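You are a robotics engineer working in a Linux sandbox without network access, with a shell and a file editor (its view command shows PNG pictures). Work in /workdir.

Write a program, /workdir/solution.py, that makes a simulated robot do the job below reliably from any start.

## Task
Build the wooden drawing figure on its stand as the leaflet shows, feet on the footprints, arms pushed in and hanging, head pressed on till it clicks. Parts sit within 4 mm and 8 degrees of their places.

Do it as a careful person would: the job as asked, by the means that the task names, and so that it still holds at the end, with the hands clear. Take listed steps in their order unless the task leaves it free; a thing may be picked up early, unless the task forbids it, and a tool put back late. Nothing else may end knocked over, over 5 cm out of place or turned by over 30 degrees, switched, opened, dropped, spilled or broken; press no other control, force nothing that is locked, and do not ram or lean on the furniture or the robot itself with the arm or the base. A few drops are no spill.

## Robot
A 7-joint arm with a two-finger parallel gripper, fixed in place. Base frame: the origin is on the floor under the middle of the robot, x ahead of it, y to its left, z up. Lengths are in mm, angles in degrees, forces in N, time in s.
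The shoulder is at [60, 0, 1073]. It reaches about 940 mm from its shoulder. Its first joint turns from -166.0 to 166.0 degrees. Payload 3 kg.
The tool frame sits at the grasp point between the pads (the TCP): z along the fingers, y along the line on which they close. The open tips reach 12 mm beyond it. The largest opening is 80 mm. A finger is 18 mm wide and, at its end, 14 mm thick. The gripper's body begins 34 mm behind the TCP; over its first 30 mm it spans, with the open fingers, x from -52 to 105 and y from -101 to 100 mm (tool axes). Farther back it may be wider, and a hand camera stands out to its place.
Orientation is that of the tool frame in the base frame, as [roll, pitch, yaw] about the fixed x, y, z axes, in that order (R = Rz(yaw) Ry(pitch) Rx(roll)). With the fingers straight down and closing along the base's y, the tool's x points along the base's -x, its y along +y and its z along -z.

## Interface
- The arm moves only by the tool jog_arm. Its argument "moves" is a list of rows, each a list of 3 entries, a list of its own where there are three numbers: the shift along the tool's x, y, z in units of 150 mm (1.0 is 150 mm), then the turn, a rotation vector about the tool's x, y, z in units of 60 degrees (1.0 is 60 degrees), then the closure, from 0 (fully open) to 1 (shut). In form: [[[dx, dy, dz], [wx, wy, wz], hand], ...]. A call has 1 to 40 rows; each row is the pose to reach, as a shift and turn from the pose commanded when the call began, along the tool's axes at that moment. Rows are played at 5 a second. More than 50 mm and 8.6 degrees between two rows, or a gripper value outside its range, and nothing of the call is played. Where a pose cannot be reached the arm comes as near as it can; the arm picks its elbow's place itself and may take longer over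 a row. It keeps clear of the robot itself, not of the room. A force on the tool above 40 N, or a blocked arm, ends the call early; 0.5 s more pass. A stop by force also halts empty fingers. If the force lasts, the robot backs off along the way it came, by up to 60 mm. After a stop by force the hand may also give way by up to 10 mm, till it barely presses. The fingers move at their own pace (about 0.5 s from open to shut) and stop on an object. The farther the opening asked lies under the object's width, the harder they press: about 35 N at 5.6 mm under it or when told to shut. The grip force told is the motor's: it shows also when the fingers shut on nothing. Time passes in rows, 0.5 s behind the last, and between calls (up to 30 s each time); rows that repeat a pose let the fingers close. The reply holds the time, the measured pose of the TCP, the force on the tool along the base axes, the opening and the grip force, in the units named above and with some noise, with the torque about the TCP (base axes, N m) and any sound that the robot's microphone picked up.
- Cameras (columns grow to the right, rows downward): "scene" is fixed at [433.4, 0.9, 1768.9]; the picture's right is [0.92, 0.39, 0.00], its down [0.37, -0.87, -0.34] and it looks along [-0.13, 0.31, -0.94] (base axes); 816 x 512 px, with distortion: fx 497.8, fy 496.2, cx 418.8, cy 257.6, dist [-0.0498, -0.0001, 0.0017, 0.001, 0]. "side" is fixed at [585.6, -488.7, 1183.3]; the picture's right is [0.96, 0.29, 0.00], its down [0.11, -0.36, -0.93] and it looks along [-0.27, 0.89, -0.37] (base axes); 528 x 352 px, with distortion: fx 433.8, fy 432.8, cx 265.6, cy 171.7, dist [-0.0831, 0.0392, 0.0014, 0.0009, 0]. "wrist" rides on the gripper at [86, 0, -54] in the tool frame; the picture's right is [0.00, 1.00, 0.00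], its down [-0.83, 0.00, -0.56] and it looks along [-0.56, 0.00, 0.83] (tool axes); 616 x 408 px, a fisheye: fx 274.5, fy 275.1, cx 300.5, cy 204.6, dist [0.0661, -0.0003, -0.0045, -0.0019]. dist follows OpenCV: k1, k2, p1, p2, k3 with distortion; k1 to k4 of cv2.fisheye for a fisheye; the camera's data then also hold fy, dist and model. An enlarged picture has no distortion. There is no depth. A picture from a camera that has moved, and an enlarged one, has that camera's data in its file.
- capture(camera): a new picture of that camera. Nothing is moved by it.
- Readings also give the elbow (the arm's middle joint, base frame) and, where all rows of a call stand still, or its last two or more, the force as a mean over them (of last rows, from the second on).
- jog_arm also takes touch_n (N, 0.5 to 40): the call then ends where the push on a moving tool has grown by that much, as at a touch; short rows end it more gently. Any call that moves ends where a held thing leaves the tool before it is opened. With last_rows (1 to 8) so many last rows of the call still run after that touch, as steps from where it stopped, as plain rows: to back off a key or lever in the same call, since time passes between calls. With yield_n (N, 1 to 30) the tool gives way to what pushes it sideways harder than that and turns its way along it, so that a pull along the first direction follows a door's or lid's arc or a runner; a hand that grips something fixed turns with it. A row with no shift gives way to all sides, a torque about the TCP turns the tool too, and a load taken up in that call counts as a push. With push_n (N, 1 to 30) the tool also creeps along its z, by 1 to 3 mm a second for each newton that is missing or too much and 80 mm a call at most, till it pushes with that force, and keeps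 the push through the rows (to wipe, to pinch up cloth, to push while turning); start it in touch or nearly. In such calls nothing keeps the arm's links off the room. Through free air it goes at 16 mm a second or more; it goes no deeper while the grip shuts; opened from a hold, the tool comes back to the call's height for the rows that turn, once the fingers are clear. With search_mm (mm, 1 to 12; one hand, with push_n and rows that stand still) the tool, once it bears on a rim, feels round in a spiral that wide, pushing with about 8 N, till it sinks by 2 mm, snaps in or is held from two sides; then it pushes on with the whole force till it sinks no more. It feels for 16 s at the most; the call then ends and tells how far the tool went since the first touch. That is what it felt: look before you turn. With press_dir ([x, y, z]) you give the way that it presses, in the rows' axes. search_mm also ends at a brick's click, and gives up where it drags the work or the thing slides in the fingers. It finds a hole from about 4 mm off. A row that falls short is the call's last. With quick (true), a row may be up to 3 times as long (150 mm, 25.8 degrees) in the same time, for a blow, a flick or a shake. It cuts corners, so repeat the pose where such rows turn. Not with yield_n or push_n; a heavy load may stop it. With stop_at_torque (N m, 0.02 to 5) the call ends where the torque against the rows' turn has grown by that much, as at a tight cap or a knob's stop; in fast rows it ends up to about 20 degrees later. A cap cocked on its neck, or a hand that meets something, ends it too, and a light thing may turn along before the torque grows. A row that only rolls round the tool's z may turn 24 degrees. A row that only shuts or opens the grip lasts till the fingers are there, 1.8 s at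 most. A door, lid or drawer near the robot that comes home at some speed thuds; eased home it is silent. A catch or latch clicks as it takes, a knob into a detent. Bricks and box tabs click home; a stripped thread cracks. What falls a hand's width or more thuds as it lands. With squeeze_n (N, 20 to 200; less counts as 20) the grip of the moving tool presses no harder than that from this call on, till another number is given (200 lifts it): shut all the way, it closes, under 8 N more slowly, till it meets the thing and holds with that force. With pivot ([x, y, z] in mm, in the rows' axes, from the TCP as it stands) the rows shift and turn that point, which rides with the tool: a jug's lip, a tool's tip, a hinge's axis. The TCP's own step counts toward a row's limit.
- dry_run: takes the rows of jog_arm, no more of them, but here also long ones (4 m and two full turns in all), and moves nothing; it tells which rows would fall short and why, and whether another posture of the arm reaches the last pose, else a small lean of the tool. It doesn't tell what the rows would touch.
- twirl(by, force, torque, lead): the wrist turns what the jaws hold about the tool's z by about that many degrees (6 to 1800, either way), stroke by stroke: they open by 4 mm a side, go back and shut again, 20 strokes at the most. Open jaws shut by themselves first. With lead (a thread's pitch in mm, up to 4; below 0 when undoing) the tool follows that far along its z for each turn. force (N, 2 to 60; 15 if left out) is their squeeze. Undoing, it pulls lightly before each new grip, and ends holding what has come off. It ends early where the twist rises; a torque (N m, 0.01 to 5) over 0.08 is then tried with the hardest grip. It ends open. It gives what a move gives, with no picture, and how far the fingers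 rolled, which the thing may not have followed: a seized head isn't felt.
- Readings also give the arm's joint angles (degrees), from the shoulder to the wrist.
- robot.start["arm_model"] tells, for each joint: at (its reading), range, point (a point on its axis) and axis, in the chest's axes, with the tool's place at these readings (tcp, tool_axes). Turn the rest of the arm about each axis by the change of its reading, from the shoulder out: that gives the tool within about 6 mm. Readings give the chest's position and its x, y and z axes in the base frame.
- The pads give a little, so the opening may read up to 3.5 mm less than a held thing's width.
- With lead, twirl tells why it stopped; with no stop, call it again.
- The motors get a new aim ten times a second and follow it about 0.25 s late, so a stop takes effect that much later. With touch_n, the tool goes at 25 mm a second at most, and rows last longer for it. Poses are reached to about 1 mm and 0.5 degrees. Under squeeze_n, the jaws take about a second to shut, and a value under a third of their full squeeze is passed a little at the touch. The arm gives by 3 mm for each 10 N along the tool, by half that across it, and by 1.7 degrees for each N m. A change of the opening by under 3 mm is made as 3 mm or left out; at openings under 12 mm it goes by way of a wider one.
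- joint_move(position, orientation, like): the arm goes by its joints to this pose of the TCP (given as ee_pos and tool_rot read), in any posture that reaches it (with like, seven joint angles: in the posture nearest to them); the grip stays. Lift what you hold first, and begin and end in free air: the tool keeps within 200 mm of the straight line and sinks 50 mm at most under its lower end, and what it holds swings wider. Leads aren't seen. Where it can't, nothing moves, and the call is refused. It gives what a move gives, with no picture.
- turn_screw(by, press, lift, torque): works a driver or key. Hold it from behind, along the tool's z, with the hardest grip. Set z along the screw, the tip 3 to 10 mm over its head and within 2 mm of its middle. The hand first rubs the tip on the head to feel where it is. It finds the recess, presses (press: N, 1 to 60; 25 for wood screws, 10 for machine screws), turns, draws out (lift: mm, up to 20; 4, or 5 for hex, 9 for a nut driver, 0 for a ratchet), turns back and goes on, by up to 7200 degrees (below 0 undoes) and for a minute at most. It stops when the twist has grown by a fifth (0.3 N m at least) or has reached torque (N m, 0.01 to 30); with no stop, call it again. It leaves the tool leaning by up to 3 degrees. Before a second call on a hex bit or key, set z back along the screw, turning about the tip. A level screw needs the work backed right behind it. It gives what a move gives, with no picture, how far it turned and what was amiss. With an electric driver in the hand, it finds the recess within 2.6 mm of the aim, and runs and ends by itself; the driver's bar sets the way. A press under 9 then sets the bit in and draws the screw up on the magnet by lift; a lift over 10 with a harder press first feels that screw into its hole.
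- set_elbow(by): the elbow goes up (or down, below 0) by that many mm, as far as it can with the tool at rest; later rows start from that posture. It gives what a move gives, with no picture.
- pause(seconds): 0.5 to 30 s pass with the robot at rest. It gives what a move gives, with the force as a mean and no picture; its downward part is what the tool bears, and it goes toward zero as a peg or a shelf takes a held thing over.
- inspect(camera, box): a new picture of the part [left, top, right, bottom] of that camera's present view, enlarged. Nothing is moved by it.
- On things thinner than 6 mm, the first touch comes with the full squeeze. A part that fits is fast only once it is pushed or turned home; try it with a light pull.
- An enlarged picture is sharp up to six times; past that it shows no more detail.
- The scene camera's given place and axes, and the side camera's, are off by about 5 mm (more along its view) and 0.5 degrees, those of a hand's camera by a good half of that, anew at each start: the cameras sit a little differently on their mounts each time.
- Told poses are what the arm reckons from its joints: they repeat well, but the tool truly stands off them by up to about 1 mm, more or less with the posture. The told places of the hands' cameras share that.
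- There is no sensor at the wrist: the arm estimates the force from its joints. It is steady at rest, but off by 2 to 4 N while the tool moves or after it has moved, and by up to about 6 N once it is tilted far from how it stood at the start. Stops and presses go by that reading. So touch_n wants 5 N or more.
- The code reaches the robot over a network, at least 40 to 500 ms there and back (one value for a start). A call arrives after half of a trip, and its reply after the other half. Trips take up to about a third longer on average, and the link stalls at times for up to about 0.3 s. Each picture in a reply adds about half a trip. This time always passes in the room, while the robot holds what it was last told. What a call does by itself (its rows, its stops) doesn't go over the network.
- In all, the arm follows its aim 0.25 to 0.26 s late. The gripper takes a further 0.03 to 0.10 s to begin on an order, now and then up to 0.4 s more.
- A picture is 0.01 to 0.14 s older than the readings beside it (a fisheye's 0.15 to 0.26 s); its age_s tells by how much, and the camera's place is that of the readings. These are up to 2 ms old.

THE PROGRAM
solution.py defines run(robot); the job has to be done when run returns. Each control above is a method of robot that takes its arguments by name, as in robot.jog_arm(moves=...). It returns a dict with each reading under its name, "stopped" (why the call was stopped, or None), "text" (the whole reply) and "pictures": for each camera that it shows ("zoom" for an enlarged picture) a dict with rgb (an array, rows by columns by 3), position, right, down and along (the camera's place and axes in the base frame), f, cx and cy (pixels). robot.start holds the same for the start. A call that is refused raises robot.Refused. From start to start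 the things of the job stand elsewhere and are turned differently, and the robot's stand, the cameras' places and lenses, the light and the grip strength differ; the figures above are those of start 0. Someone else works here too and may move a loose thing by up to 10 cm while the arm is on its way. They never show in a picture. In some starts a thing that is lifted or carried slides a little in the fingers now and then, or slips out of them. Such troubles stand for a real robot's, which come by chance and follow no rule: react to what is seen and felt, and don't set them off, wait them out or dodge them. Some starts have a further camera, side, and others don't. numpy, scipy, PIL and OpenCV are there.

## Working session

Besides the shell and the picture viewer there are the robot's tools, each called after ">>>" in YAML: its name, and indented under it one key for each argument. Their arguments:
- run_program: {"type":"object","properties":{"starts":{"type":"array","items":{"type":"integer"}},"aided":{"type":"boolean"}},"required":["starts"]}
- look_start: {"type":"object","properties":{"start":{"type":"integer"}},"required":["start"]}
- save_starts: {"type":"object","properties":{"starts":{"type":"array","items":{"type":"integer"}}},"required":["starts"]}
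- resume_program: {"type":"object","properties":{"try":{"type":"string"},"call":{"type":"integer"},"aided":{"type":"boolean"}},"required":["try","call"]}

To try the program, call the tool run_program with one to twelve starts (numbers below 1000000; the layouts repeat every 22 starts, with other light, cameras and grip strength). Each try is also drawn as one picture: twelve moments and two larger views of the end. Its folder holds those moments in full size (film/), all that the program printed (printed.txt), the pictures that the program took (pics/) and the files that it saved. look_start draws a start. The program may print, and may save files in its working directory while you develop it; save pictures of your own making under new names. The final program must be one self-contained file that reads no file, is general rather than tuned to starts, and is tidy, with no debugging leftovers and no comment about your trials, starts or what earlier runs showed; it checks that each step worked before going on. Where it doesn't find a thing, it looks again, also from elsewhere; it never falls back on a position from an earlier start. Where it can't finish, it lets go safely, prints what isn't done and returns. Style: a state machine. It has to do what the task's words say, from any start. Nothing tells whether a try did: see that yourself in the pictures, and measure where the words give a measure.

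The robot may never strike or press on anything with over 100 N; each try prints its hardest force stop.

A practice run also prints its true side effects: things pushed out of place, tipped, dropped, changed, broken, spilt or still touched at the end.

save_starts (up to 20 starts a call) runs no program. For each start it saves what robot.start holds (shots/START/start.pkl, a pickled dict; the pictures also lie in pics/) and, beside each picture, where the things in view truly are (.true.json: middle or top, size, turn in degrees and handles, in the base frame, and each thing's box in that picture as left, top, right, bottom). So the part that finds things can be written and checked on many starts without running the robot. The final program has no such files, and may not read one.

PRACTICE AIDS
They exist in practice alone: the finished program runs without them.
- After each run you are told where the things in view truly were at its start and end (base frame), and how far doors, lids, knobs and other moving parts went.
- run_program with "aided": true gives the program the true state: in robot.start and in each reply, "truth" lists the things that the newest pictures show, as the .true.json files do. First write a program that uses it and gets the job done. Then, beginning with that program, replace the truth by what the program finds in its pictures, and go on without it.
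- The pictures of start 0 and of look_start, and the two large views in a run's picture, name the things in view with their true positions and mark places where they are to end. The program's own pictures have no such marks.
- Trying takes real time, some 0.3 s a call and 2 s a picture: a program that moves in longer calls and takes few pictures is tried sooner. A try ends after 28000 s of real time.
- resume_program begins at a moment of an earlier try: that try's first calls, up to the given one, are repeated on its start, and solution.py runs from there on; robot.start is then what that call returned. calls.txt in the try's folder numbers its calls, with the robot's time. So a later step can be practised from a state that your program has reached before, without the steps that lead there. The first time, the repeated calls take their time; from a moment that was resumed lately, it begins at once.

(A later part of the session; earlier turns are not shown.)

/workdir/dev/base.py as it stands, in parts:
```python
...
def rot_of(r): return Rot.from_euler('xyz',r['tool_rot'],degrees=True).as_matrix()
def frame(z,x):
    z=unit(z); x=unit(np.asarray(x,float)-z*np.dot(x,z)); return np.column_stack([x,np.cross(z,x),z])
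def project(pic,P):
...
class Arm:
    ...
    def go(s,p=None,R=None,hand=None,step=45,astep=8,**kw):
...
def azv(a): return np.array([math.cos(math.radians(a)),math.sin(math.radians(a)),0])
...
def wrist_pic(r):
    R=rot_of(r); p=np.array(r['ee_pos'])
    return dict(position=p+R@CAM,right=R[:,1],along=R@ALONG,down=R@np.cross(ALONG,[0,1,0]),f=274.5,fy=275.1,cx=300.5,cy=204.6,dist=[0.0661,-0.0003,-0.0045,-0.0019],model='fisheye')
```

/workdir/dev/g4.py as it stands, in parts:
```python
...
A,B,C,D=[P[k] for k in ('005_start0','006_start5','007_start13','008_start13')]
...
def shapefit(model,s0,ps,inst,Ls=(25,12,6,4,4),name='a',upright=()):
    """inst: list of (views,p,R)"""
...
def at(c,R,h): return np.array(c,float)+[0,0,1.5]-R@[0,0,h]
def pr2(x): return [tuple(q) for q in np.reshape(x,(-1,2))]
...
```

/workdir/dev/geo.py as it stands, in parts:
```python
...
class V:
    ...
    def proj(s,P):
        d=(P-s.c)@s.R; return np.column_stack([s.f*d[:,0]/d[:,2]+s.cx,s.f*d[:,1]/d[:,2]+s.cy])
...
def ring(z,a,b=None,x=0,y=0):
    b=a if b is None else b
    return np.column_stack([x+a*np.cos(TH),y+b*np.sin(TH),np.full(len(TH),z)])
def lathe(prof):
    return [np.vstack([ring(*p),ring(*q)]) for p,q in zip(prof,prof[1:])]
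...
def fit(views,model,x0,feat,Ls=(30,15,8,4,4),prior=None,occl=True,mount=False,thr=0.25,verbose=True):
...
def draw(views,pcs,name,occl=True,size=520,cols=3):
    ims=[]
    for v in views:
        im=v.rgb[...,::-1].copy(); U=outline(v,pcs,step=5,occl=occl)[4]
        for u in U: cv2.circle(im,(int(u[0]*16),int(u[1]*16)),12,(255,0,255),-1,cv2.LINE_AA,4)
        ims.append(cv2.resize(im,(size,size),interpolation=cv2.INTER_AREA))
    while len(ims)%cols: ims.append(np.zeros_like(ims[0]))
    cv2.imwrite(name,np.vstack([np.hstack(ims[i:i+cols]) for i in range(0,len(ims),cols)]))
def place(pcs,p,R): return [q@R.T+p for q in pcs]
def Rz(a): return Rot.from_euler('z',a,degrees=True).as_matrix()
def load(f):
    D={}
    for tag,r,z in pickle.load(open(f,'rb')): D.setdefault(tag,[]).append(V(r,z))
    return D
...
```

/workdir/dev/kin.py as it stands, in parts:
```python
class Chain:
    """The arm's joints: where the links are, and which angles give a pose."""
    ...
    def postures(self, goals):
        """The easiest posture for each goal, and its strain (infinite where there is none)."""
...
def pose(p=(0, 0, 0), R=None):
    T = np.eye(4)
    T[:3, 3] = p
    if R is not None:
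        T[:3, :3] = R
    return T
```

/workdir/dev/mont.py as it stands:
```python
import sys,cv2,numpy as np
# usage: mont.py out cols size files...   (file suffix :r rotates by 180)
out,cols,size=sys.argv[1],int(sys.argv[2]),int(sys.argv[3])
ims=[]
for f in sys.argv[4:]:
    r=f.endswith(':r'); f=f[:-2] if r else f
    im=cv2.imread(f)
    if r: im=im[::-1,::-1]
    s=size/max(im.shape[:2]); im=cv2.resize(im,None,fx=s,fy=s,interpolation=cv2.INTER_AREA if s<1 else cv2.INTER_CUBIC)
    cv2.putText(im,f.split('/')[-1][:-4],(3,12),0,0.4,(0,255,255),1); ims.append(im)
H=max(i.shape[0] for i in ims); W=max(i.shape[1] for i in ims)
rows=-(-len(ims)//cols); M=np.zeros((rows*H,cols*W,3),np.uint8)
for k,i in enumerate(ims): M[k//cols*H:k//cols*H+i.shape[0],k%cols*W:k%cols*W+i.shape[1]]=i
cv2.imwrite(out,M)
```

View /tmp/m.png

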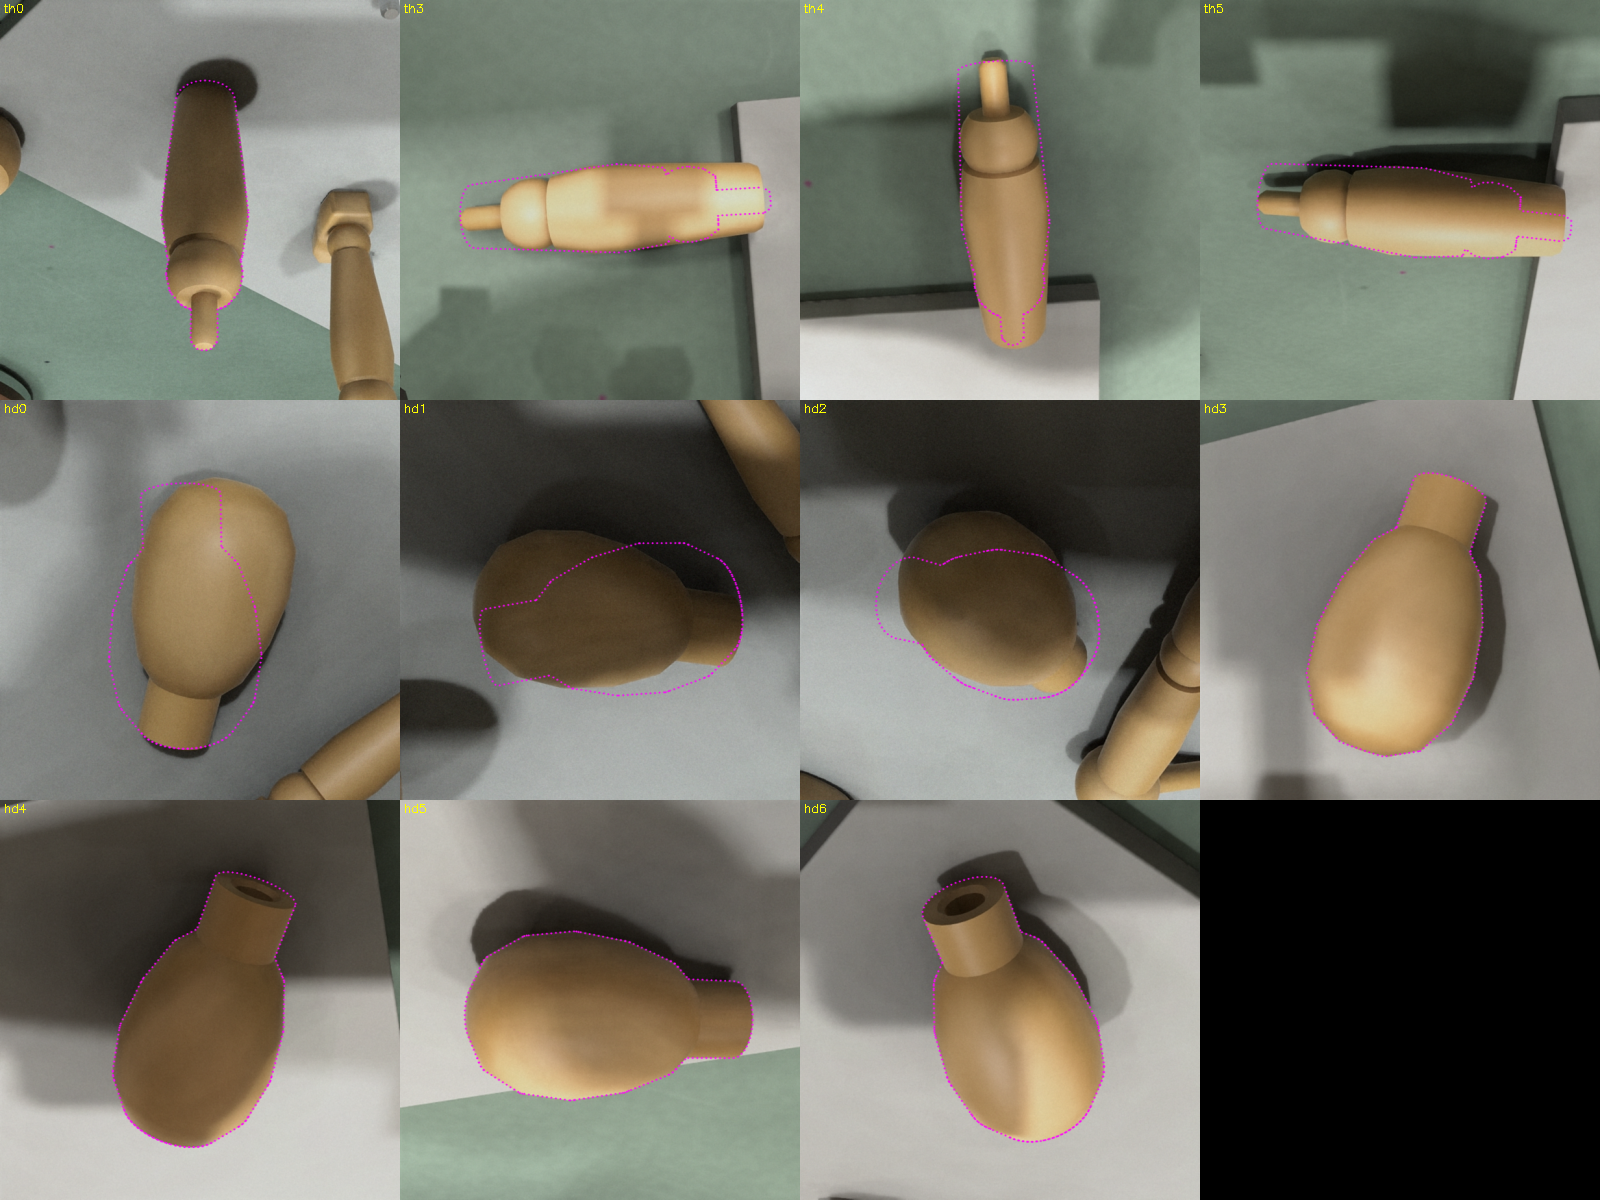

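```bash
cd /workdir/dev; cat > g5.py <<'E'
from g4 import *
th=np.array([0,9.5, 44,12.5, 57,10.6, 57.1,8.5, 60,10, 63.7,10.5, 67.8,9.5, 71,7.4, 71.01,3.5, 83.2,3.5, 85,2.3]); ps=np.full(len(th),.3); ps[0]=1e-3
R=frame(azv(310)+[0,0,-.14],[0,0,1])
print(shapefit(lambda s:lathe(pr2(s)),th,ps,[(A[14:17],at([117.5,539,791.5],np.eye(3),42.5),np.eye(3)),(C[8:12],at([210,469,753],R,42.5),R)],name='th',upright=[0]).reshape(-1,2).T)
hd=np.array([0,7.5, 10.5,7.5, 15,11, 24,14.2, 34,15.5, 43,14.2, 49.7,10.3, 52.8,4.2]); ps=np.full(len(hd),.5); ps[0]=1e-3
R=frame(azv(284)+[0,0,.23],[0,0,1]); R2=frame(azv(8)+[0,0,.23],[0,0,1])
print(shapefit(lambda s:lathe(pr2(s)),hd,ps,[(A[28:31],at([530,102,762],R,26),R),(C[12:16],at([474,238,762],R2,26),R2)],Ls=(50,25,12,6,4,4),name='hd').reshape(-1,2).T)
def mirror(p): p=np.reshape(p,(-1,3)); return np.vstack([p,p*[-1,1,1]])
ft=np.array([8,10,0, 10.5,-18,0, 6,-36,0, 8,10,11, 8.5,-7,11.5, 10,-18,8, 6,-36,4.5])
sh=np.array([10,5, 13,7, 16,7.5, 19.5,6.5, 21,6.5, 56,10.5, 70,9, 70.1,7.5, 73,9.3, 77,10, 81,9, 85,6, 85.1,3.5, 98.2,3.5, 100,2.3])
ps=np.full(len(ft)+len(sh),.5); ps[[2,5,8]]=1e-3
def shin(s): return [mirror(s[:len(ft)])]+lathe(pr2(s[len(ft):]))
R1=Rz(89); R2=frame(azv(-109+180+5)*1.0+[0,0,0],[0,0,1]); R3=Rz(-124)
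def at2(c,R,l): return np.array(c,float)+[0,0,1.5]-R@l
best=None
R2=frame(azv(90),[0,0,-1])
print(B[8].proj(np.array([[448,552,750],[448,602,750],[498,552,750.]])))
s=shapefit(shin,np.r_[ft,sh],ps,[(A[10:14],at2([187.5,591,799],R1,[0,-13,50]),R1),(C[16:19],at2([128,755,799],R3,[0,-13,50]),R3)],name='sh',upright=[0,1]); print(s[:len(ft)].reshape(-1,3).T); print(s[len(ft):].reshape(-1,2).T)
E
python3 g5.py; python3 mont.py /tmp/m.png 4 400 /tmp/th3.png /tmp/sh{0,1,2,3,4,5,6}.png
```

```text
th rms [0.43, 0.56, 0.47, 0.65, 0.76, 0.59, 0.54]
  pose [117.52 538.88 750.67] axis [ 0. -0.  1.] x [ 0.94 -0.35 -0.  ]
  pose [180.42 498.74 760.25] axis [ 0.69 -0.71 -0.13] x [ 0.1  -0.08  0.99]
[[-0.   44.23 56.88 57.09 60.12 63.74 67.96 70.86 71.01 83.18 84.87]
 [ 9.6  12.67 10.54  8.53 10.02 10.53  9.5   7.45  3.5   3.46  2.34]]
hd rms [0.31, 0.31, 0.32, 0.23, 0.33, 0.31, 0.29]
  pose [531.43 127.6  757.72] axis [-0.07 -0.97  0.22] x [-0.08  0.23  0.97]
  pose [448.62 234.14 757.74] axis [0.96 0.13 0.23] x [-0.23 -0.02  0.97]
[[-0.   11.01 15.   23.82 34.03 43.   49.58 52.6 ]
 [ 7.52  7.56 11.   14.15 15.49 14.29 10.46  4.8 ]]
[[286.86 282.73]
 [355.3  486.  ]
 [ 78.62 352.12]]
sh rms [0.58, 0.49, 0.46, 0.39, 0.46, 0.57, 0.7]
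  pose [176.22 591.77 750.31] axis [ 0. -0.  1.] x [0. 1. 0.]
  pose [138.14 747.35 750.43] axis [-0.  0.  1.] x [-0.56 -0.83 -0.  ]
[[  7.88  10.11   5.38   7.34   8.54   9.35   5.84]
 [ 10.52 -18.52 -34.58  10.75  -6.64 -19.64 -34.57]
 [ -0.     0.    -0.    10.79  10.4    7.54   4.68]]
[[ 10.    13.    16.18  19.34  20.95  58.09  70.14  70.02  72.42  78.12  81.69  84.27  85.1   98.46 100.21]
 [  5.     7.     8.19   7.57   6.76  10.45   9.39   7.67   8.75   9.46   8.89   7.37   3.48   3.5    2.38]]
```

View /tmp/m.png

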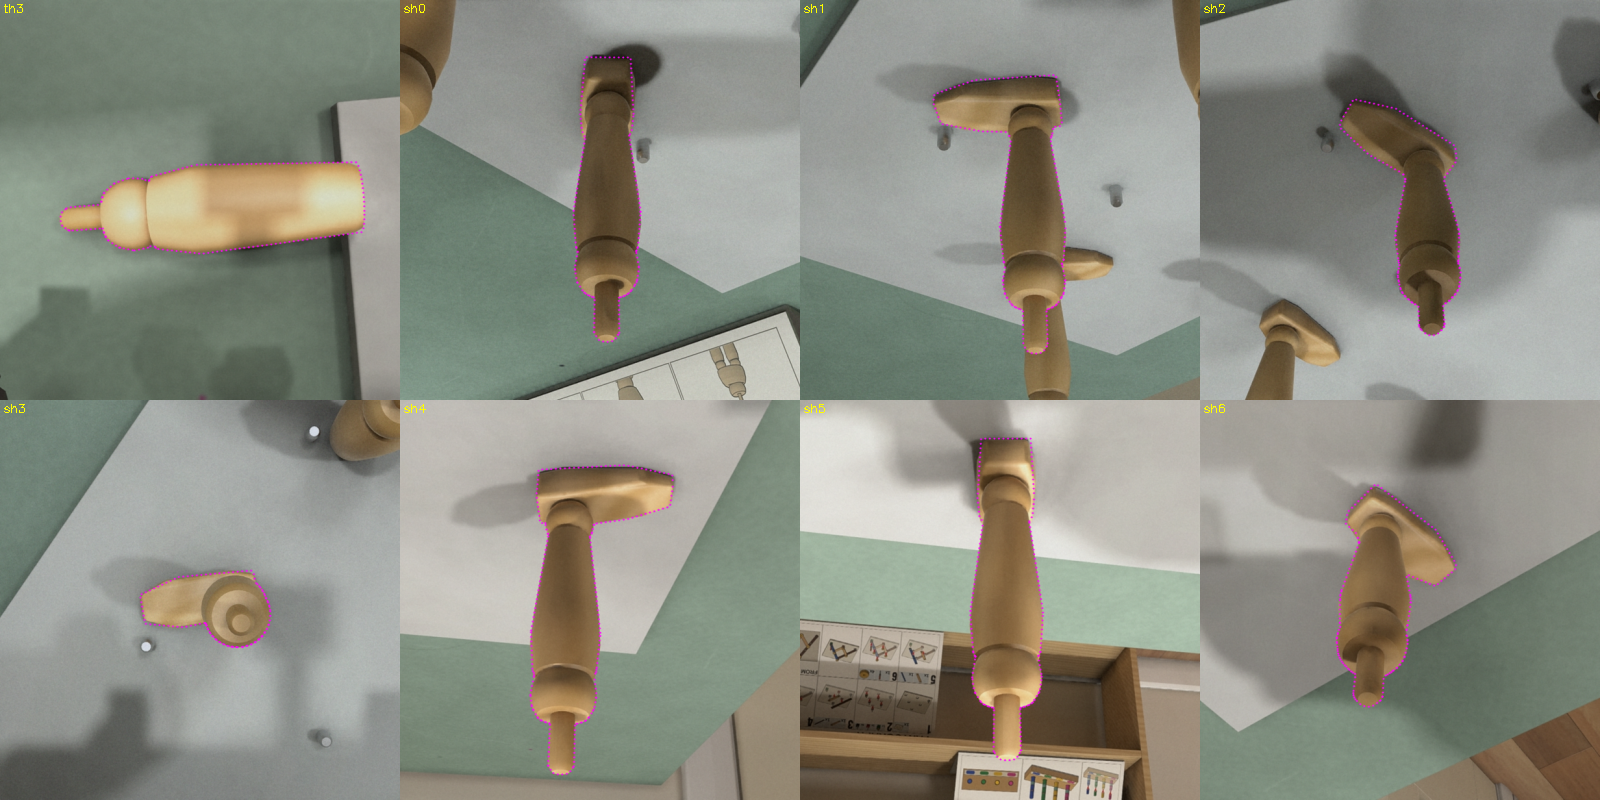

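```bash
cd /workdir/dev; cat > g6.py <<'E'
from g4 import *
def mirror(p): p=np.reshape(p,(-1,3)); return np.vstack([p,p*[-1,1,1]])
ft=np.array([8,10.5,0, 10.1,-18.5,0, 5.5,-34.6,0, 7.5,10.7,10.8, 8.5,-7,10.5, 9.5,-19,7.5, 5.7,-34.6,4.6])
sh=np.array([10.5,5, 13,7.3, 16,8, 19.5,7.2, 21,6.5,21.1,7, 58,10.5, 70,9.4, 70.1,7.5, 72.5,8.8, 77,9.5, 81.5,8.9, 84.3,7, 84.4,3.5, 98.4,3.5, 100.1,2.35])
ps=np.full(len(ft)+len(sh),.5); ps[[2,5,8]]=1e-3
def shin(s): return [mirror(s[:len(ft)])]+lathe(pr2(s[len(ft):]))
def at2(c,R,l): return np.array(c,float)+[0,0,1.5]-R@l
R1=Rz(89); R3=Rz(-124); R2=frame(azv(71),[0,0,1])
s=shapefit(shin,np.r_[ft,sh],ps,[(A[10:14],at2([187.5,591,799],R1,[0,-12,50]),R1),(C[16:19],at2([128,755,799],R3,[0,-12,50]),R3),(B[8:11],at2([447,551,750],R2,[0,-12,50]),R2)],name='sh',upright=[0,1]); print(s[:len(ft)].reshape(-1,3).T); print(s[len(ft):].reshape(-1,2).T)
def m3(x): return lathe([tuple(q) for q in np.reshape(x,(-1,3))])
hp=np.array([0,26,16, 3.5,29,18, 13,29.5,18.3, 25,27,16.8, 33,22.5,14, 33.1,3.5,3.5, 68.2,3.5,3.5, 70,2.35,2.35]); ps=np.full(len(hp),.5); ps[0]=1e-3
print(shapefit(m3,hp,ps,[(A[20:24],np.array([637,152,750.5]),Rz(-63))],name='hp',upright=[0]).reshape(-1,3).T)
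ch=np.array([0,21,12.6, 20,27,16.7, 42,30.5,18.4, 54,30.2,18.2, 59.5,26,15.6, 59.6,3.5,3.5, 72.2,3.5,3.5, 74,2.35,2.35]); ps=np.full(len(ch),.5); ps[0]=1e-3
print(shapefit(m3,ch,ps,[([A[24],A[26],A[27]],np.array([593.7,49,750.5]),Rz(-36)),(D[6:10],np.array([600,105,750.5]),Rz(-47))],name='ch',upright=[0,1]).reshape(-1,3).T)
wa=np.array([0,14.3,4,16,9,16.6,14,16,18,14.3]); ps=np.full(len(wa),.5); ps[0]=1e-3
print(shapefit(lambda s:lathe(pr2(s)),wa,ps,[(A[17:20],np.array([133.9,460,750.5]),Rz(0))],name='wa',upright=[0]).reshape(-1,2).T)
def ball(r,z=0): return np.vstack([ring(z+r*np.sin(a),r*np.cos(a)) for a in np.radians(np.arange(-80,81,16))])
ar=np.array([11, 3.4,25.2,27, -8,7.5,-20,8.5,-55,6.5,-57,6, -61,6.6,-65,5.5, -67,6,-80,6.6,-103,4.5, -106,4.6,-110,3, -110,2.5,3.5,-118,4,7.5,-127,3,5.5,-132,1,2.5])
Ry=Rot.from_euler('y',90,degrees=True).as_matrix()
def arm(s): return [ball(s[0])]+[q@Ry.T for q in lathe([(5,s[1]),(s[2],s[1]),(s[3],s[1]-1.15)])]+lathe(pr2(s[4:26]))+m3(s[26:])
Ra=frame(azv(48),azv(138)+[0,0,-.45]); Rb=frame(azv(168),azv(-102)+[0,0,-.45])
print(A[31].proj(np.array([[494,141,756],[494,141,756]+50*azv(48),[494,141,756]+50*azv(138)])),A[34].proj(np.array([[524,243,756],[524,243,756]+50*azv(168),[524,243,756]+50*azv(-102)])))
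s=shapefit(arm,ar,.5,[(A[31:34],at2([495,140,756],Ra,[8,0,-60.5]),Ra),(A[34:37],at2([525,243,756],Rb,[8,0,-60.5]),Rb)],name='ar'); print(s[:4]); print(s[4:26].reshape(-1,2).T); print(s[26:].reshape(-1,3).T)
E
python3 g6.py; python3 mont.py /tmp/m.png 4 400 /tmp/sh{7,8}.png /tmp/ar{0,1,2,3,4,5}.png /tmp/ch{3,4}.png /tmp/hp{0,1}.png
```

```text
sh rms [0.54, 0.51, 0.4, 0.34, 0.45, 0.71, 0.68, 0.51, 0.63, 0.79]
  pose [176.24 591.76 750.51] axis [-0. -0.  1.] x [0.01 1.   0.  ]
  pose [138.15 747.34 750.62] axis [-0.  0.  1.] x [-0.56 -0.83 -0.  ]
  pose [441.98 500.15 750.88] axis [0.33 0.95 0.01] x [-0.01 -0.01  1.  ]
[[  7.86  10.06   5.22   6.3    8.6    9.37   5.58]
 [ 10.6  -19.14 -34.58  10.69  -6.41 -20.79 -34.46]
 [  0.    -0.    -0.    11.    10.24   6.91   4.89]]
[[ 10.55  13.1   16.71  19.12  21.11  21.43  59.22  71.24  70.07  72.39  77.8   81.35  83.97  84.4   98.33 100.03]
 [  4.94   7.08   7.98   7.54   6.56   6.81  10.54   9.16   7.57   8.46   9.49   8.93   7.46   3.49   3.48   2.34]]
hp rms [0.34, 0.32, 0.43, 0.31]
  pose [637.15 151.75 749.89] axis [0. 0. 1.] x [ 0.44 -0.9   0.  ]
[[ 0.    3.59 12.14 24.56 32.73 33.1  68.9  70.69]
 [25.91 28.9  29.34 26.98 22.93  3.49  3.52  2.35]
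 [15.75 17.78 18.17 16.76 14.27  3.33  3.55  2.33]]
ch rms [0.37, 0.37, 0.29, 0.44, 0.34, 0.36, 0.3]
  pose [593.71  48.91 750.42] axis [-0.  0.  1.] x [ 0.81 -0.59  0.  ]
  pose [600.17 104.5  750.68] axis [ 0. -0.  1.] x [ 0.68 -0.74 -0.  ]
[[ 0.   20.58 40.36 53.9  59.   59.6  72.29 74.04]
 [20.71 27.19 30.88 30.53 26.08  3.48  3.52  2.29]
 [12.52 16.18 18.6  18.33 15.63  3.71  3.44  2.33]]
wa rms [0.35, 0.42, 0.42]
  pose [133.9  460.16 750.71] axis [-0. -0.  1.] x [ 1.   -0.01  0.  ]
[[ 0.    4.69  8.72 13.22 17.85]
 [14.71 16.48 16.99 16.4  14.47]]
[[316.77 318.63]
 [310.23 487.84]
 [487.88 325.21]] [[314.21 317.79]
 [443.78 249.28]
 [245.54 188.11]]
ar rms [0.77, 0.63, 0.59, 0.74, 0.6, 0.5]
  pose [540.75 179.48 761.15] axis [0.66 0.75 0.02] x [-0.72  0.65 -0.25]
  pose [468.03 262.58 761.26] axis [-0.98  0.21  0.02] x [-0.21 -0.95 -0.25]
[11.    3.45 25.46 27.08]
[[  -8.01  -21.62  -54.57  -56.34  -60.54  -65.08  -67.57  -79.94 -102.53 -104.69 -109.58]
 [   7.38    8.33    6.37    6.83    6.09    6.47    6.87    6.      4.28    4.69    2.04]]
[[-109.16 -117.32 -128.1  -132.08]
 [   3.23    3.69    2.89    0.92]
 [   4.88    8.75    6.42    2.18]]
```

View /tmp/m.png

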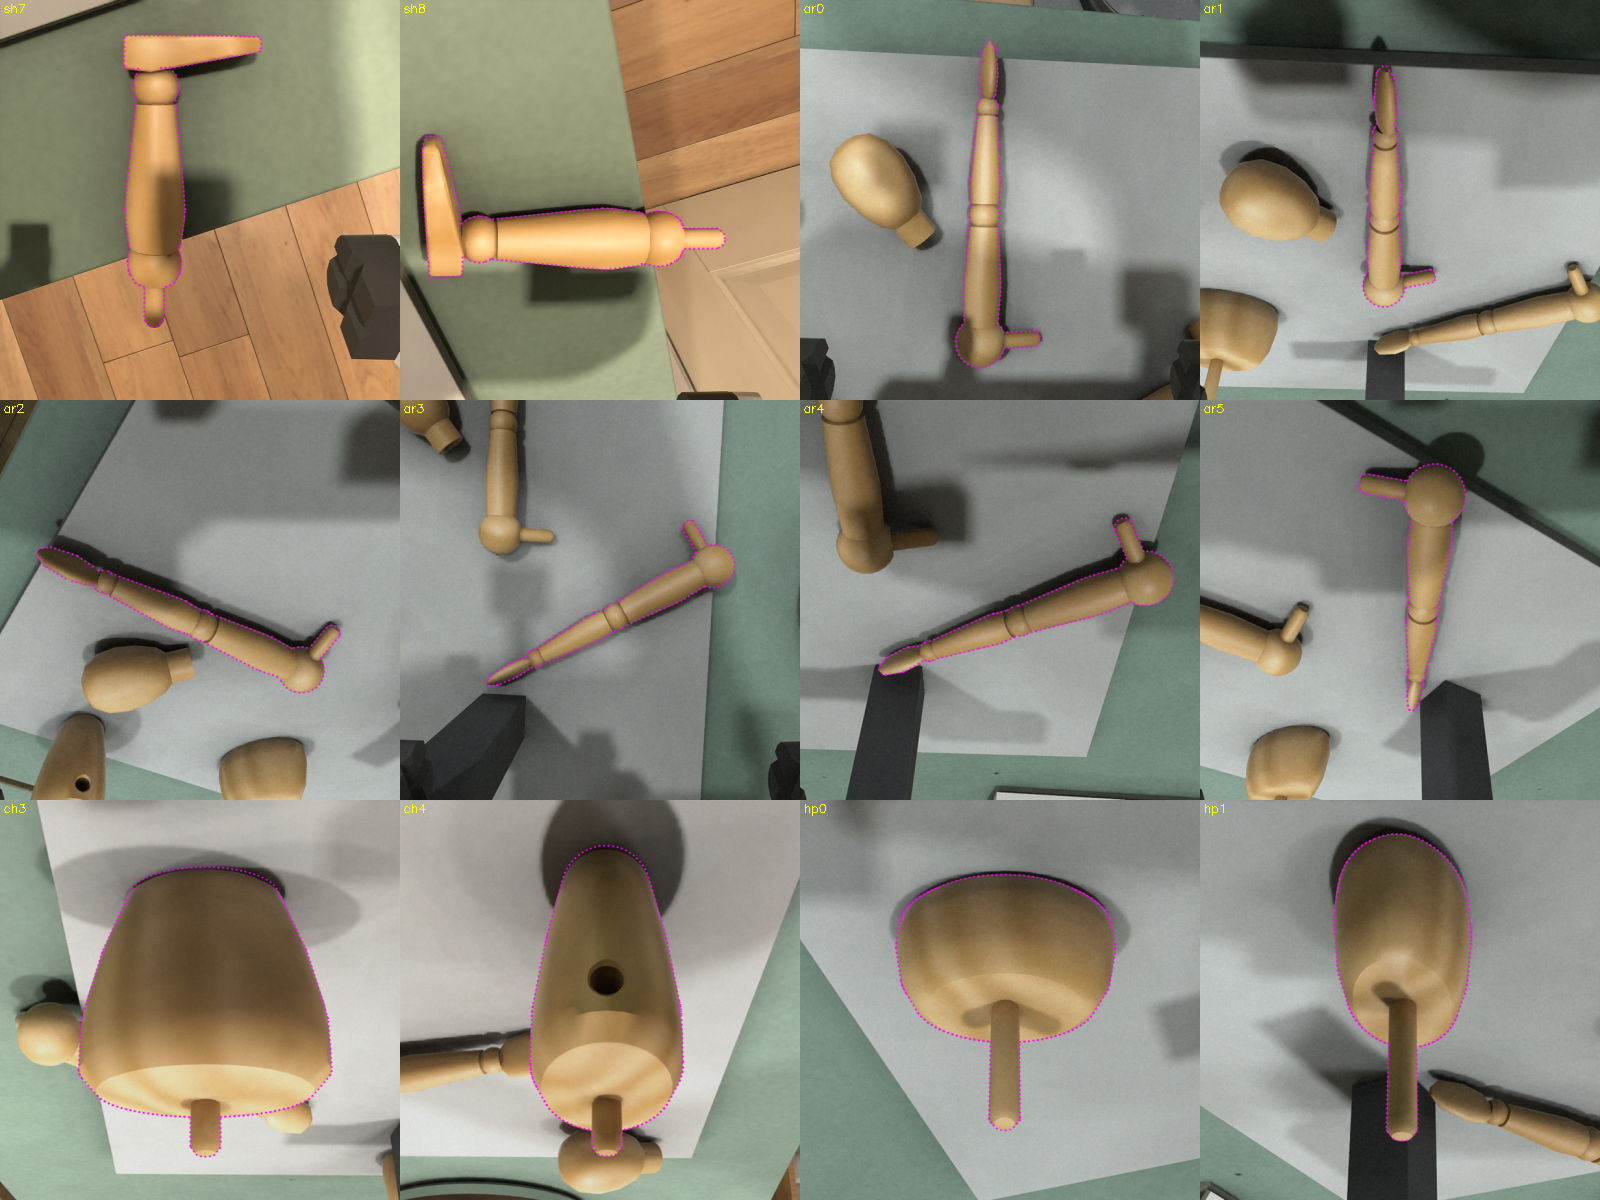

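```bash
cd /workdir/dev; cat > g7.py <<'E'
from g4 import *
v=D[7]; p=np.array([600.17,104.5,750.68]); R=Rz(-47.3)
g=v.img[...,1]; roi=np.zeros(g.shape,np.uint8); roi[240:320,280:350]=g[240:320,280:350]<32
cs=max(cv2.findContours(roi,0,1)[0],key=len); print(cv2.fitEllipse(cs))
def hit(v,uv,p0,n):
    d=v.R@np.array([(uv[0]-v.cx)/v.f,(uv[1]-v.cy)/v.f,1]); return v.c+d*((p0-v.c)@n)/(d@n)
for xx in (29,30.6):
  Q=np.array([R.T@(hit(v,u,p+R@[xx,0,0],R[:,0])-p) for u in cs[:,0]]); print(Q.min(0),Q.max(0))
im=cv2.resize(v.rgb[200:380,230:410,::-1],None,fx=3,fy=3,interpolation=cv2.INTER_CUBIC); im=np.clip(im*1.8,0,255).astype(np.uint8)
im2=cv2.resize(A[25].rgb[150:330,230:410,::-1],None,fx=3,fy=3,interpolation=cv2.INTER_CUBIC); im2=np.clip(im2*1.8,0,255).astype(np.uint8)
def box(c,h): return np.array([[x,y,z] for x in(-1,1) for y in(-1,1) for z in(-1,1)])*h+c
def T(s): return place([box([0,0,s[5]/2],[s[3],s[4],s[5]/2]),box([0,0,(s[8]+s[9])/2],[s[6],s[7],(s[9]-s[8])/2])],[s[0],s[1],750.5],Rz(s[2]))
vs=D[10:13]
print(hit(vs[0],np.array([250,200])*616/400,np.array([0,0,750.5]),np.array([0,0,1.])))
s=fit(vs,T,[652,305,-49,11,10,135,30,11,130,151],feat_dark,Ls=(30,15,8,4,4),prior=np.array([50,50,50,5,5,.01,5,5,5,5])); print(s, Rz(-49).T@(np.r_[s[:2],0]-[616,238,0]))
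draw(vs,T(s),'/tmp/a.png',size=540)
# fingers in the tool frame
L=pickle.load(open('/workdir/runs/005_start0/geo0.pkl','rb'))[37:]
ims=[]
for (tag,r,z),v in list(zip(L,A[37:]))[::3]:
    Rt=rot_of(r); pt=np.array(r['ee_pos']); im3=v.rgb[...,::-1].copy()
    for sg in(-1,1):
        g=r['finger_gap']/2
        Bx=box([0,sg*(g+7),0],[9,7,9])
        for u in v.proj(Bx@Rt.T+pt): cv2.circle(im3,(int(u[0]),int(u[1])),2,(255,0,255),-1)
        for u in v.proj(box([0,sg*(g+7),12],[9,7,0])@Rt.T+pt): cv2.circle(im3,(int(u[0]),int(u[1])),2,(0,255,255),-1)
    ims.append(cv2.resize(im3[150:458,:308] if len(ims)==0 else im3[150:458,154:462],(540,540)))
cv2.imwrite('/tmp/m.png',np.vstack([cv2.imread('/tmp/a.png'),np.hstack([im]+ims)]))
E
python3 g7.py
```

```text
((317.3108215332031, 277.4916076660156), (43.499603271484375, 47.3127555847168), 98.29206848144531)
[29.   -3.08 42.41] [29.    3.47 49.5 ]
[30.6  -3.04 43.46] [30.6   3.43 50.46]
[656.95 302.22 750.5 ]
rms px [(0.36, 90), (0.65, 99), (1.71, 89)]
[659.31 299.25 -49.55  11.78  11.76 135.    30.76  11.9  128.13 151.63] [-17.81  72.87   0.  ]
```

View /tmp/m.png

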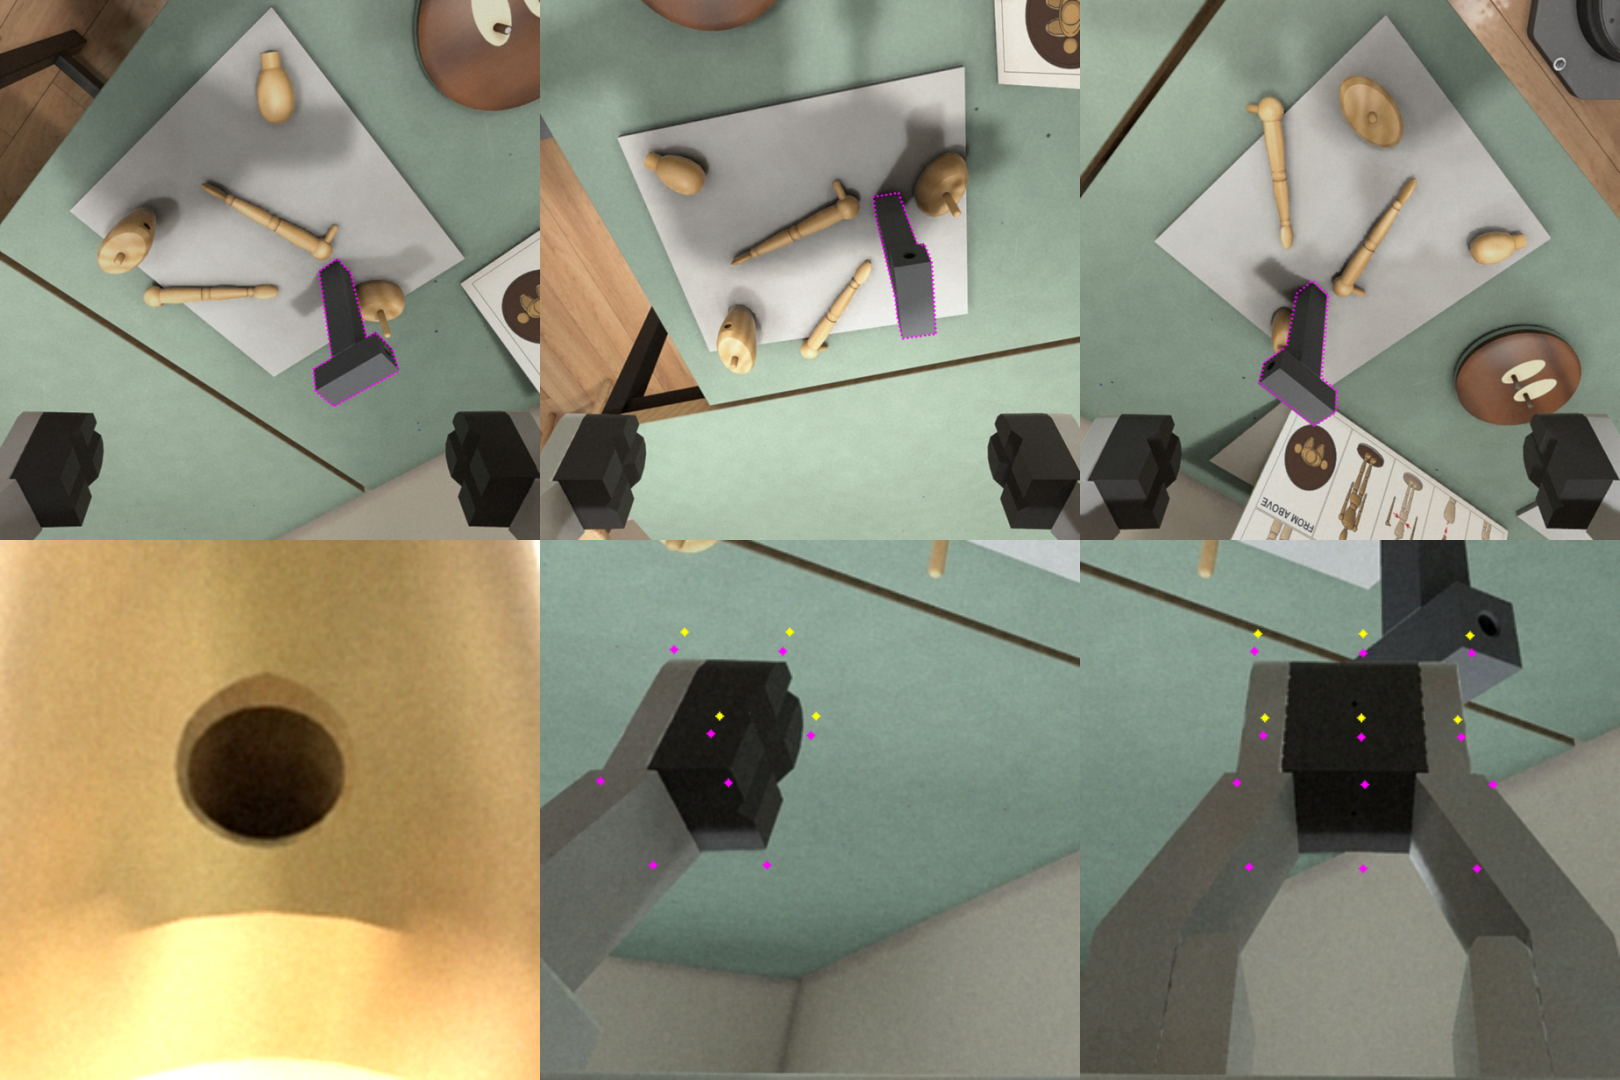

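```bash
cd /workdir; cat > dev/xp.py <<'E'
def Rz(a): return Rot.from_euler('z',a,degrees=True).as_matrix()
def Ry(a): return Rot.from_euler('y',a,degrees=True).as_matrix()
def Rx(a): return Rot.from_euler('x',a,degrees=True).as_matrix()
def down(p,az): return pose(p,frame([0,0,-1],azv(az)))
def up(T,h): return pose([0,0,h])@T
class X(Arm):
    def __init__(s,robot,model=None):
        super().__init__(robot); s.ch=Chain(model or robot.start)
    def jm(s,T):
        q,k=s.ch.postures([T])
        s.last=s.r.joint_move(position=list(T[:3,3]),orientation=list(Rot.from_matrix(T[:3,:3]).as_euler('xyz',degrees=True)),like=list(q[0]))
        s.p,s.R=T[:3,3].copy(),T[:3,:3].copy(); return s.last
    def to(s,T,**kw): return s.go(T[:3,3],T[:3,:3],**kw)
    def T(s): return pose(s.p,s.R)
    def grip(s,gap,**kw):
        s.hand=1-gap/80; s.last=s.r.jog_arm(moves=[[[0,0,0],[0,0,0],s.hand]]*2,**kw); return s.last
    def say(s,tag):
        r=s.last; print(tag,r['ee_pos'],'F',r['contact_force'],'M',r['wrist_torque'],'gap',r['finger_gap'],r['finger_force'],r['stopped'],{k:v for k,v in r.items() if k not in KNOWN})
    def shot(s,P,rad):
        pic=wrist_pic(s.last); u,v=project(pic,P)[0]; h=min(200,275*rad/np.linalg.norm(pic['position']-P)); u=np.clip(u,h,616-h); v=np.clip(v,h,408-h)
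        r=s.r.inspect(camera='wrist',box=[int(u-h),int(v-h),int(u+h),int(v+h)]); return r
    def side(s,P,rad,pic,cam='side'):
        u,v=project(pic,P)[0]; h=pic['f']*rad/np.linalg.norm(pic['position']-P); H,W=pic['rgb'].shape[:2]
        return s.r.inspect(camera=cam,box=[int(max(0,u-h)),int(max(0,v-h)),int(min(W,u+h)),int(min(H,v+h))])
KNOWN=['stopped','text','clock','ee_pos','tool_rot','contact_force','wrist_torque','finger_gap','finger_force','joint angles','elbow',"joints allow a turn about the tool's z of",'chest position','chest axes','truth','pictures']
S=pose([385.09,359.22,763.9],Rz(-31.7))
E
cat > dev/e6.py <<'E'
def run(robot):
    a=X(robot); sp=robot.start['pictures']['side']
    def job(name,part,g,gap,goal,travel,H):
        G=part@g; P=goal@g
        a.go(a.p*[1,1,0]+[0,0,max(H,a.p[2])]); a.jm(up(G,H-G[2,3])); a.grip(gap); a.to(up(G,30)); a.to(G,step=10); a.grip(0); a.say(name+' grip')
        a.to(up(G,H-G[2,3])); a.say('lifted'); a.jm(up(P,H-P[2,3])); a.to(up(P,travel+10)); a.shot((goal@[0,0,travel+30,1])[:3],70)
        a.to(up(P,travel+3)); a.say('hover'); a.to(up(P,-3),step=2,touch_n=8); a.say('seat'); print('   miss',(np.array(a.last['ee_pos'])-P[:3,3]).round(1))
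        a.last=robot.pause(seconds=0.5); a.say('rest')
        a.grip(gap); a.say('open'); a.to(up(a.T(),60)); r=a.shot((goal@[0,0,30,1])[:3],70); print('   ',[(t['name'],t['centre'],t['yaw'],t['tilt']) for t in r['truth'] if np.hypot(t['centre'][0]-384,t['centre'][1]-360)<70])
    I=np.eye(3)
    job('shin1',pose([176.24,591.76,750.5],Rz(89.4)),down([0,0,69],180),45,S@pose([-17,0,0]),19,950)
    b=np.array([174.6,710,750.5])+Rz(-113)@[0,12,0]
    job('shin2',pose(b,Rz(-113)),down([0,0,69],0),45,S@pose([17,0,0]),19,950)
    job('thigh1',pose([117.5,538.9,750.5],Rz(0)),down([0,0,54],180),45,S@pose([-17,0,84]),16,1000)
    job('thigh2',pose([86.5,737,750.5],Rz(180)),down([0,0,54],0),45,S@pose([17,0,84]),16,1000)
    job('hip',pose([637.15,151.75,750.5],Rz(-63.9)),down([0,0,46],0),30,S@pose([0,0,155]),14,1030)
    job('waist',pose([133.9,460.16,750.5],Rz(180)),down([0,0,12],0),55,S@pose([0,0,188]),37,1050)
    job('chest',pose([593.7,48.9,750.5],Rz(-36)),down([0,0,44],0),60,S@pose([0,0,206]),19,1100)
    a.side(S[:3,3]+[0,0,150],200,sp)
E
cat dev/base.py dev/kin.py dev/xp.py dev/e6.py > solution.py
```

```text
(no output)
```

>>> run_program:
  starts: [0]
  aided: true

```text
start 0: the program ran to its end; ended at 171 s after 113 calls; force stops 0; side effects: none; picture: runs/009_start0/film.png
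truly, at the start (base frame, mm): figure stand middle [384.0, 360.0, 761.0], turned -32.0 degrees; wooden lower leg middle [187.0, 592.0, 799.0], turned 89.0 degrees; wooden thigh middle [117.0, 540.0, 791.0], turned -82.0 degrees; wooden arm middle [524.0, 243.0, 756.0], turned -102.0 degrees; wooden lower leg middle [174.0, 711.0, 799.0], turned -113.0 degrees; wooden thigh middle [86.0, 738.0, 791.0], turned 71.0 degrees; wooden arm middle [494.0, 141.0, 756.0], turned 138.0 degrees; wooden hip block middle [636.0, 153.0, 784.0], turned -63.0 degrees; wooden waist ball middle [133.0, 461.0, 758.0], turned -126.0 degrees; wooden chest block middle [593.0, 50.0, 786.0], turned -36.0 degrees; wooden head middle [529.0, 103.0, 762.0], turned 14.0 degrees; leg parts board middle [140.0, 642.0, 749.0], turned -45.0 degrees
truly, at the end (base frame, mm): figure stand middle [384.0, 360.0, 761.0], turned -32.0 degrees; wooden lower leg middle [364.0, 359.0, 812.0], turned -33.0 degrees; wooden thigh middle [374.0, 367.0, 889.0], turned -112.0 degrees; wooden arm middle [524.0, 243.0, 756.0], turned -102.0 degrees; wooden lower leg middle [352.0, 277.0, 758.0], turned -32.0 degrees; wooden thigh middle [397.0, 355.0, 807.0], turned -133.0 degrees; wooden arm middle [494.0, 141.0, 756.0], turned 138.0 degrees; wooden hip block middle [395.0, 353.0, 949.0], turned -34.0 degrees; wooden waist ball middle [303.0, 580.0, 749.0], turned -134.0 degrees; wooden chest block middle [146.0, 412.0, 758.0], turned 27.0 degrees; wooden head middle [529.0, 103.0, 762.0], turned 14.0 degrees; drawing figure leaflet middle [580.0, 609.0, 873.0], turned -47.0 degrees; body parts board middle [567.0, 186.0, 820.0], turned -43.0 degrees
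in row 22: the force on the tool changed by as much as was asked; the commanded pose now lies on the row's line, as far along as the tool got
seat [385.6, 359.4, 966.5] F [0.1, -0.4, 1.8] M [0.05, 0.06, 0.01] gap 31.9 35.1 stopped in row 22: the force on the tool changed by as much as was asked; the commanded pose now lies on the row's line, as far along as the tool got {'stopped in row 22': "the force on the tool changed by as much as was asked; the commanded pose now lies on the row's line, as far along as the tool got"}
   miss [0.5 0.2 2.6]
rest [385.5, 359.5, 966.5] F [0.1, -0.5, 1.5] M [0.06, 0.06, 0.02] gap 31.9 34.8 None {'mean force': [0.09, -0.51, 1.59]}
open [385.5, 359.4, 966.4] F [0.5, -0.8, 0.3] M [0.07, 0.06, 0.02] gap 55.0 0.0 None {'mean force': [0.31, -0.64, 0.52], 'heard': 'thud'}
    [('figure stand', [384.0, 360.0, 761.0], -32.0, 0), ('wooden lower leg', [364.0, 359.0, 812.0], -33.0, 2), ('wooden thigh', [374.0, 367.0, 889.0], -112.0, 4), ('wooden thigh', [397.0, 355.0, 807.0], -133.0, 6), ('wooden hip block', [395.0, 353.0, 949.0], -34.0, 11)]
chest grip [593.3, 49.0, 794.7] F [1.0, -1.2, 0.0] M [0.09, -0.01, 0.11] gap 36.5 35.3 None {'mean force': [0.86, -1.17, -0.02]}
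lifted [593.5, 48.2, 1099.5] F [0.2, 0.7, 0.0] M [-0.14, -0.01, 0.06] gap 36.5 34.9 None {}
hover [385.3, 359.7, 1036.1] F [-0.4, -0.2, 0.0] M [0.04, -0.31, 0.09] gap 36.5 34.6 None {}
STOP stopped in row 8: the force on the tool changed by as much as was asked; the commanded pose now lies on the row's line, as far along as the tool got
seat [385.9, 359.4, 1028.3] F [0.0, -1.0, 1.6] M [0.1, -0.24, -0.1] gap 36.5 34.6 stopped in row 8: the force on the tool changed by as much as was asked; the commanded pose now lies on the row's line, as far along as the tool got {'stopped in row 8': "the force on the tool changed by as much as was asked; the commanded pose now lies on the row's line, as far along as the tool got"}
   miss [ 0.8  0.2 14.4]
rest [384.7, 358.9, 1028.3] F [0.1, -1.5, 0.3] M [0.18, -0.11, -0.09] gap 36.5 34.9 None {'mean force': [0.04, -1.26, 0.67]}
open [384.9, 359.1, 1027.8] F [-0.4, 0.7, 0.2] M [-0.04, -0.09, -0.04] gap 59.4 0.0 None {'mean force': [-0.31, -0.08, 0.24], 'heard': 'thud'}
    [('figure stand', [384.0, 360.0, 761.0], -32.0, 0), ('wooden lower leg', [364.0, 359.0, 812.0], -33.0, 2), ('wooden thigh', [374.0, 367.0, 889.0], -112.0, 4), ('wooden thigh', [397.0, 355.0, 807.0], -133.0, 6), ('wooden hip block', [395.0, 353.0, 949.0], -34.0, 11)]
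```

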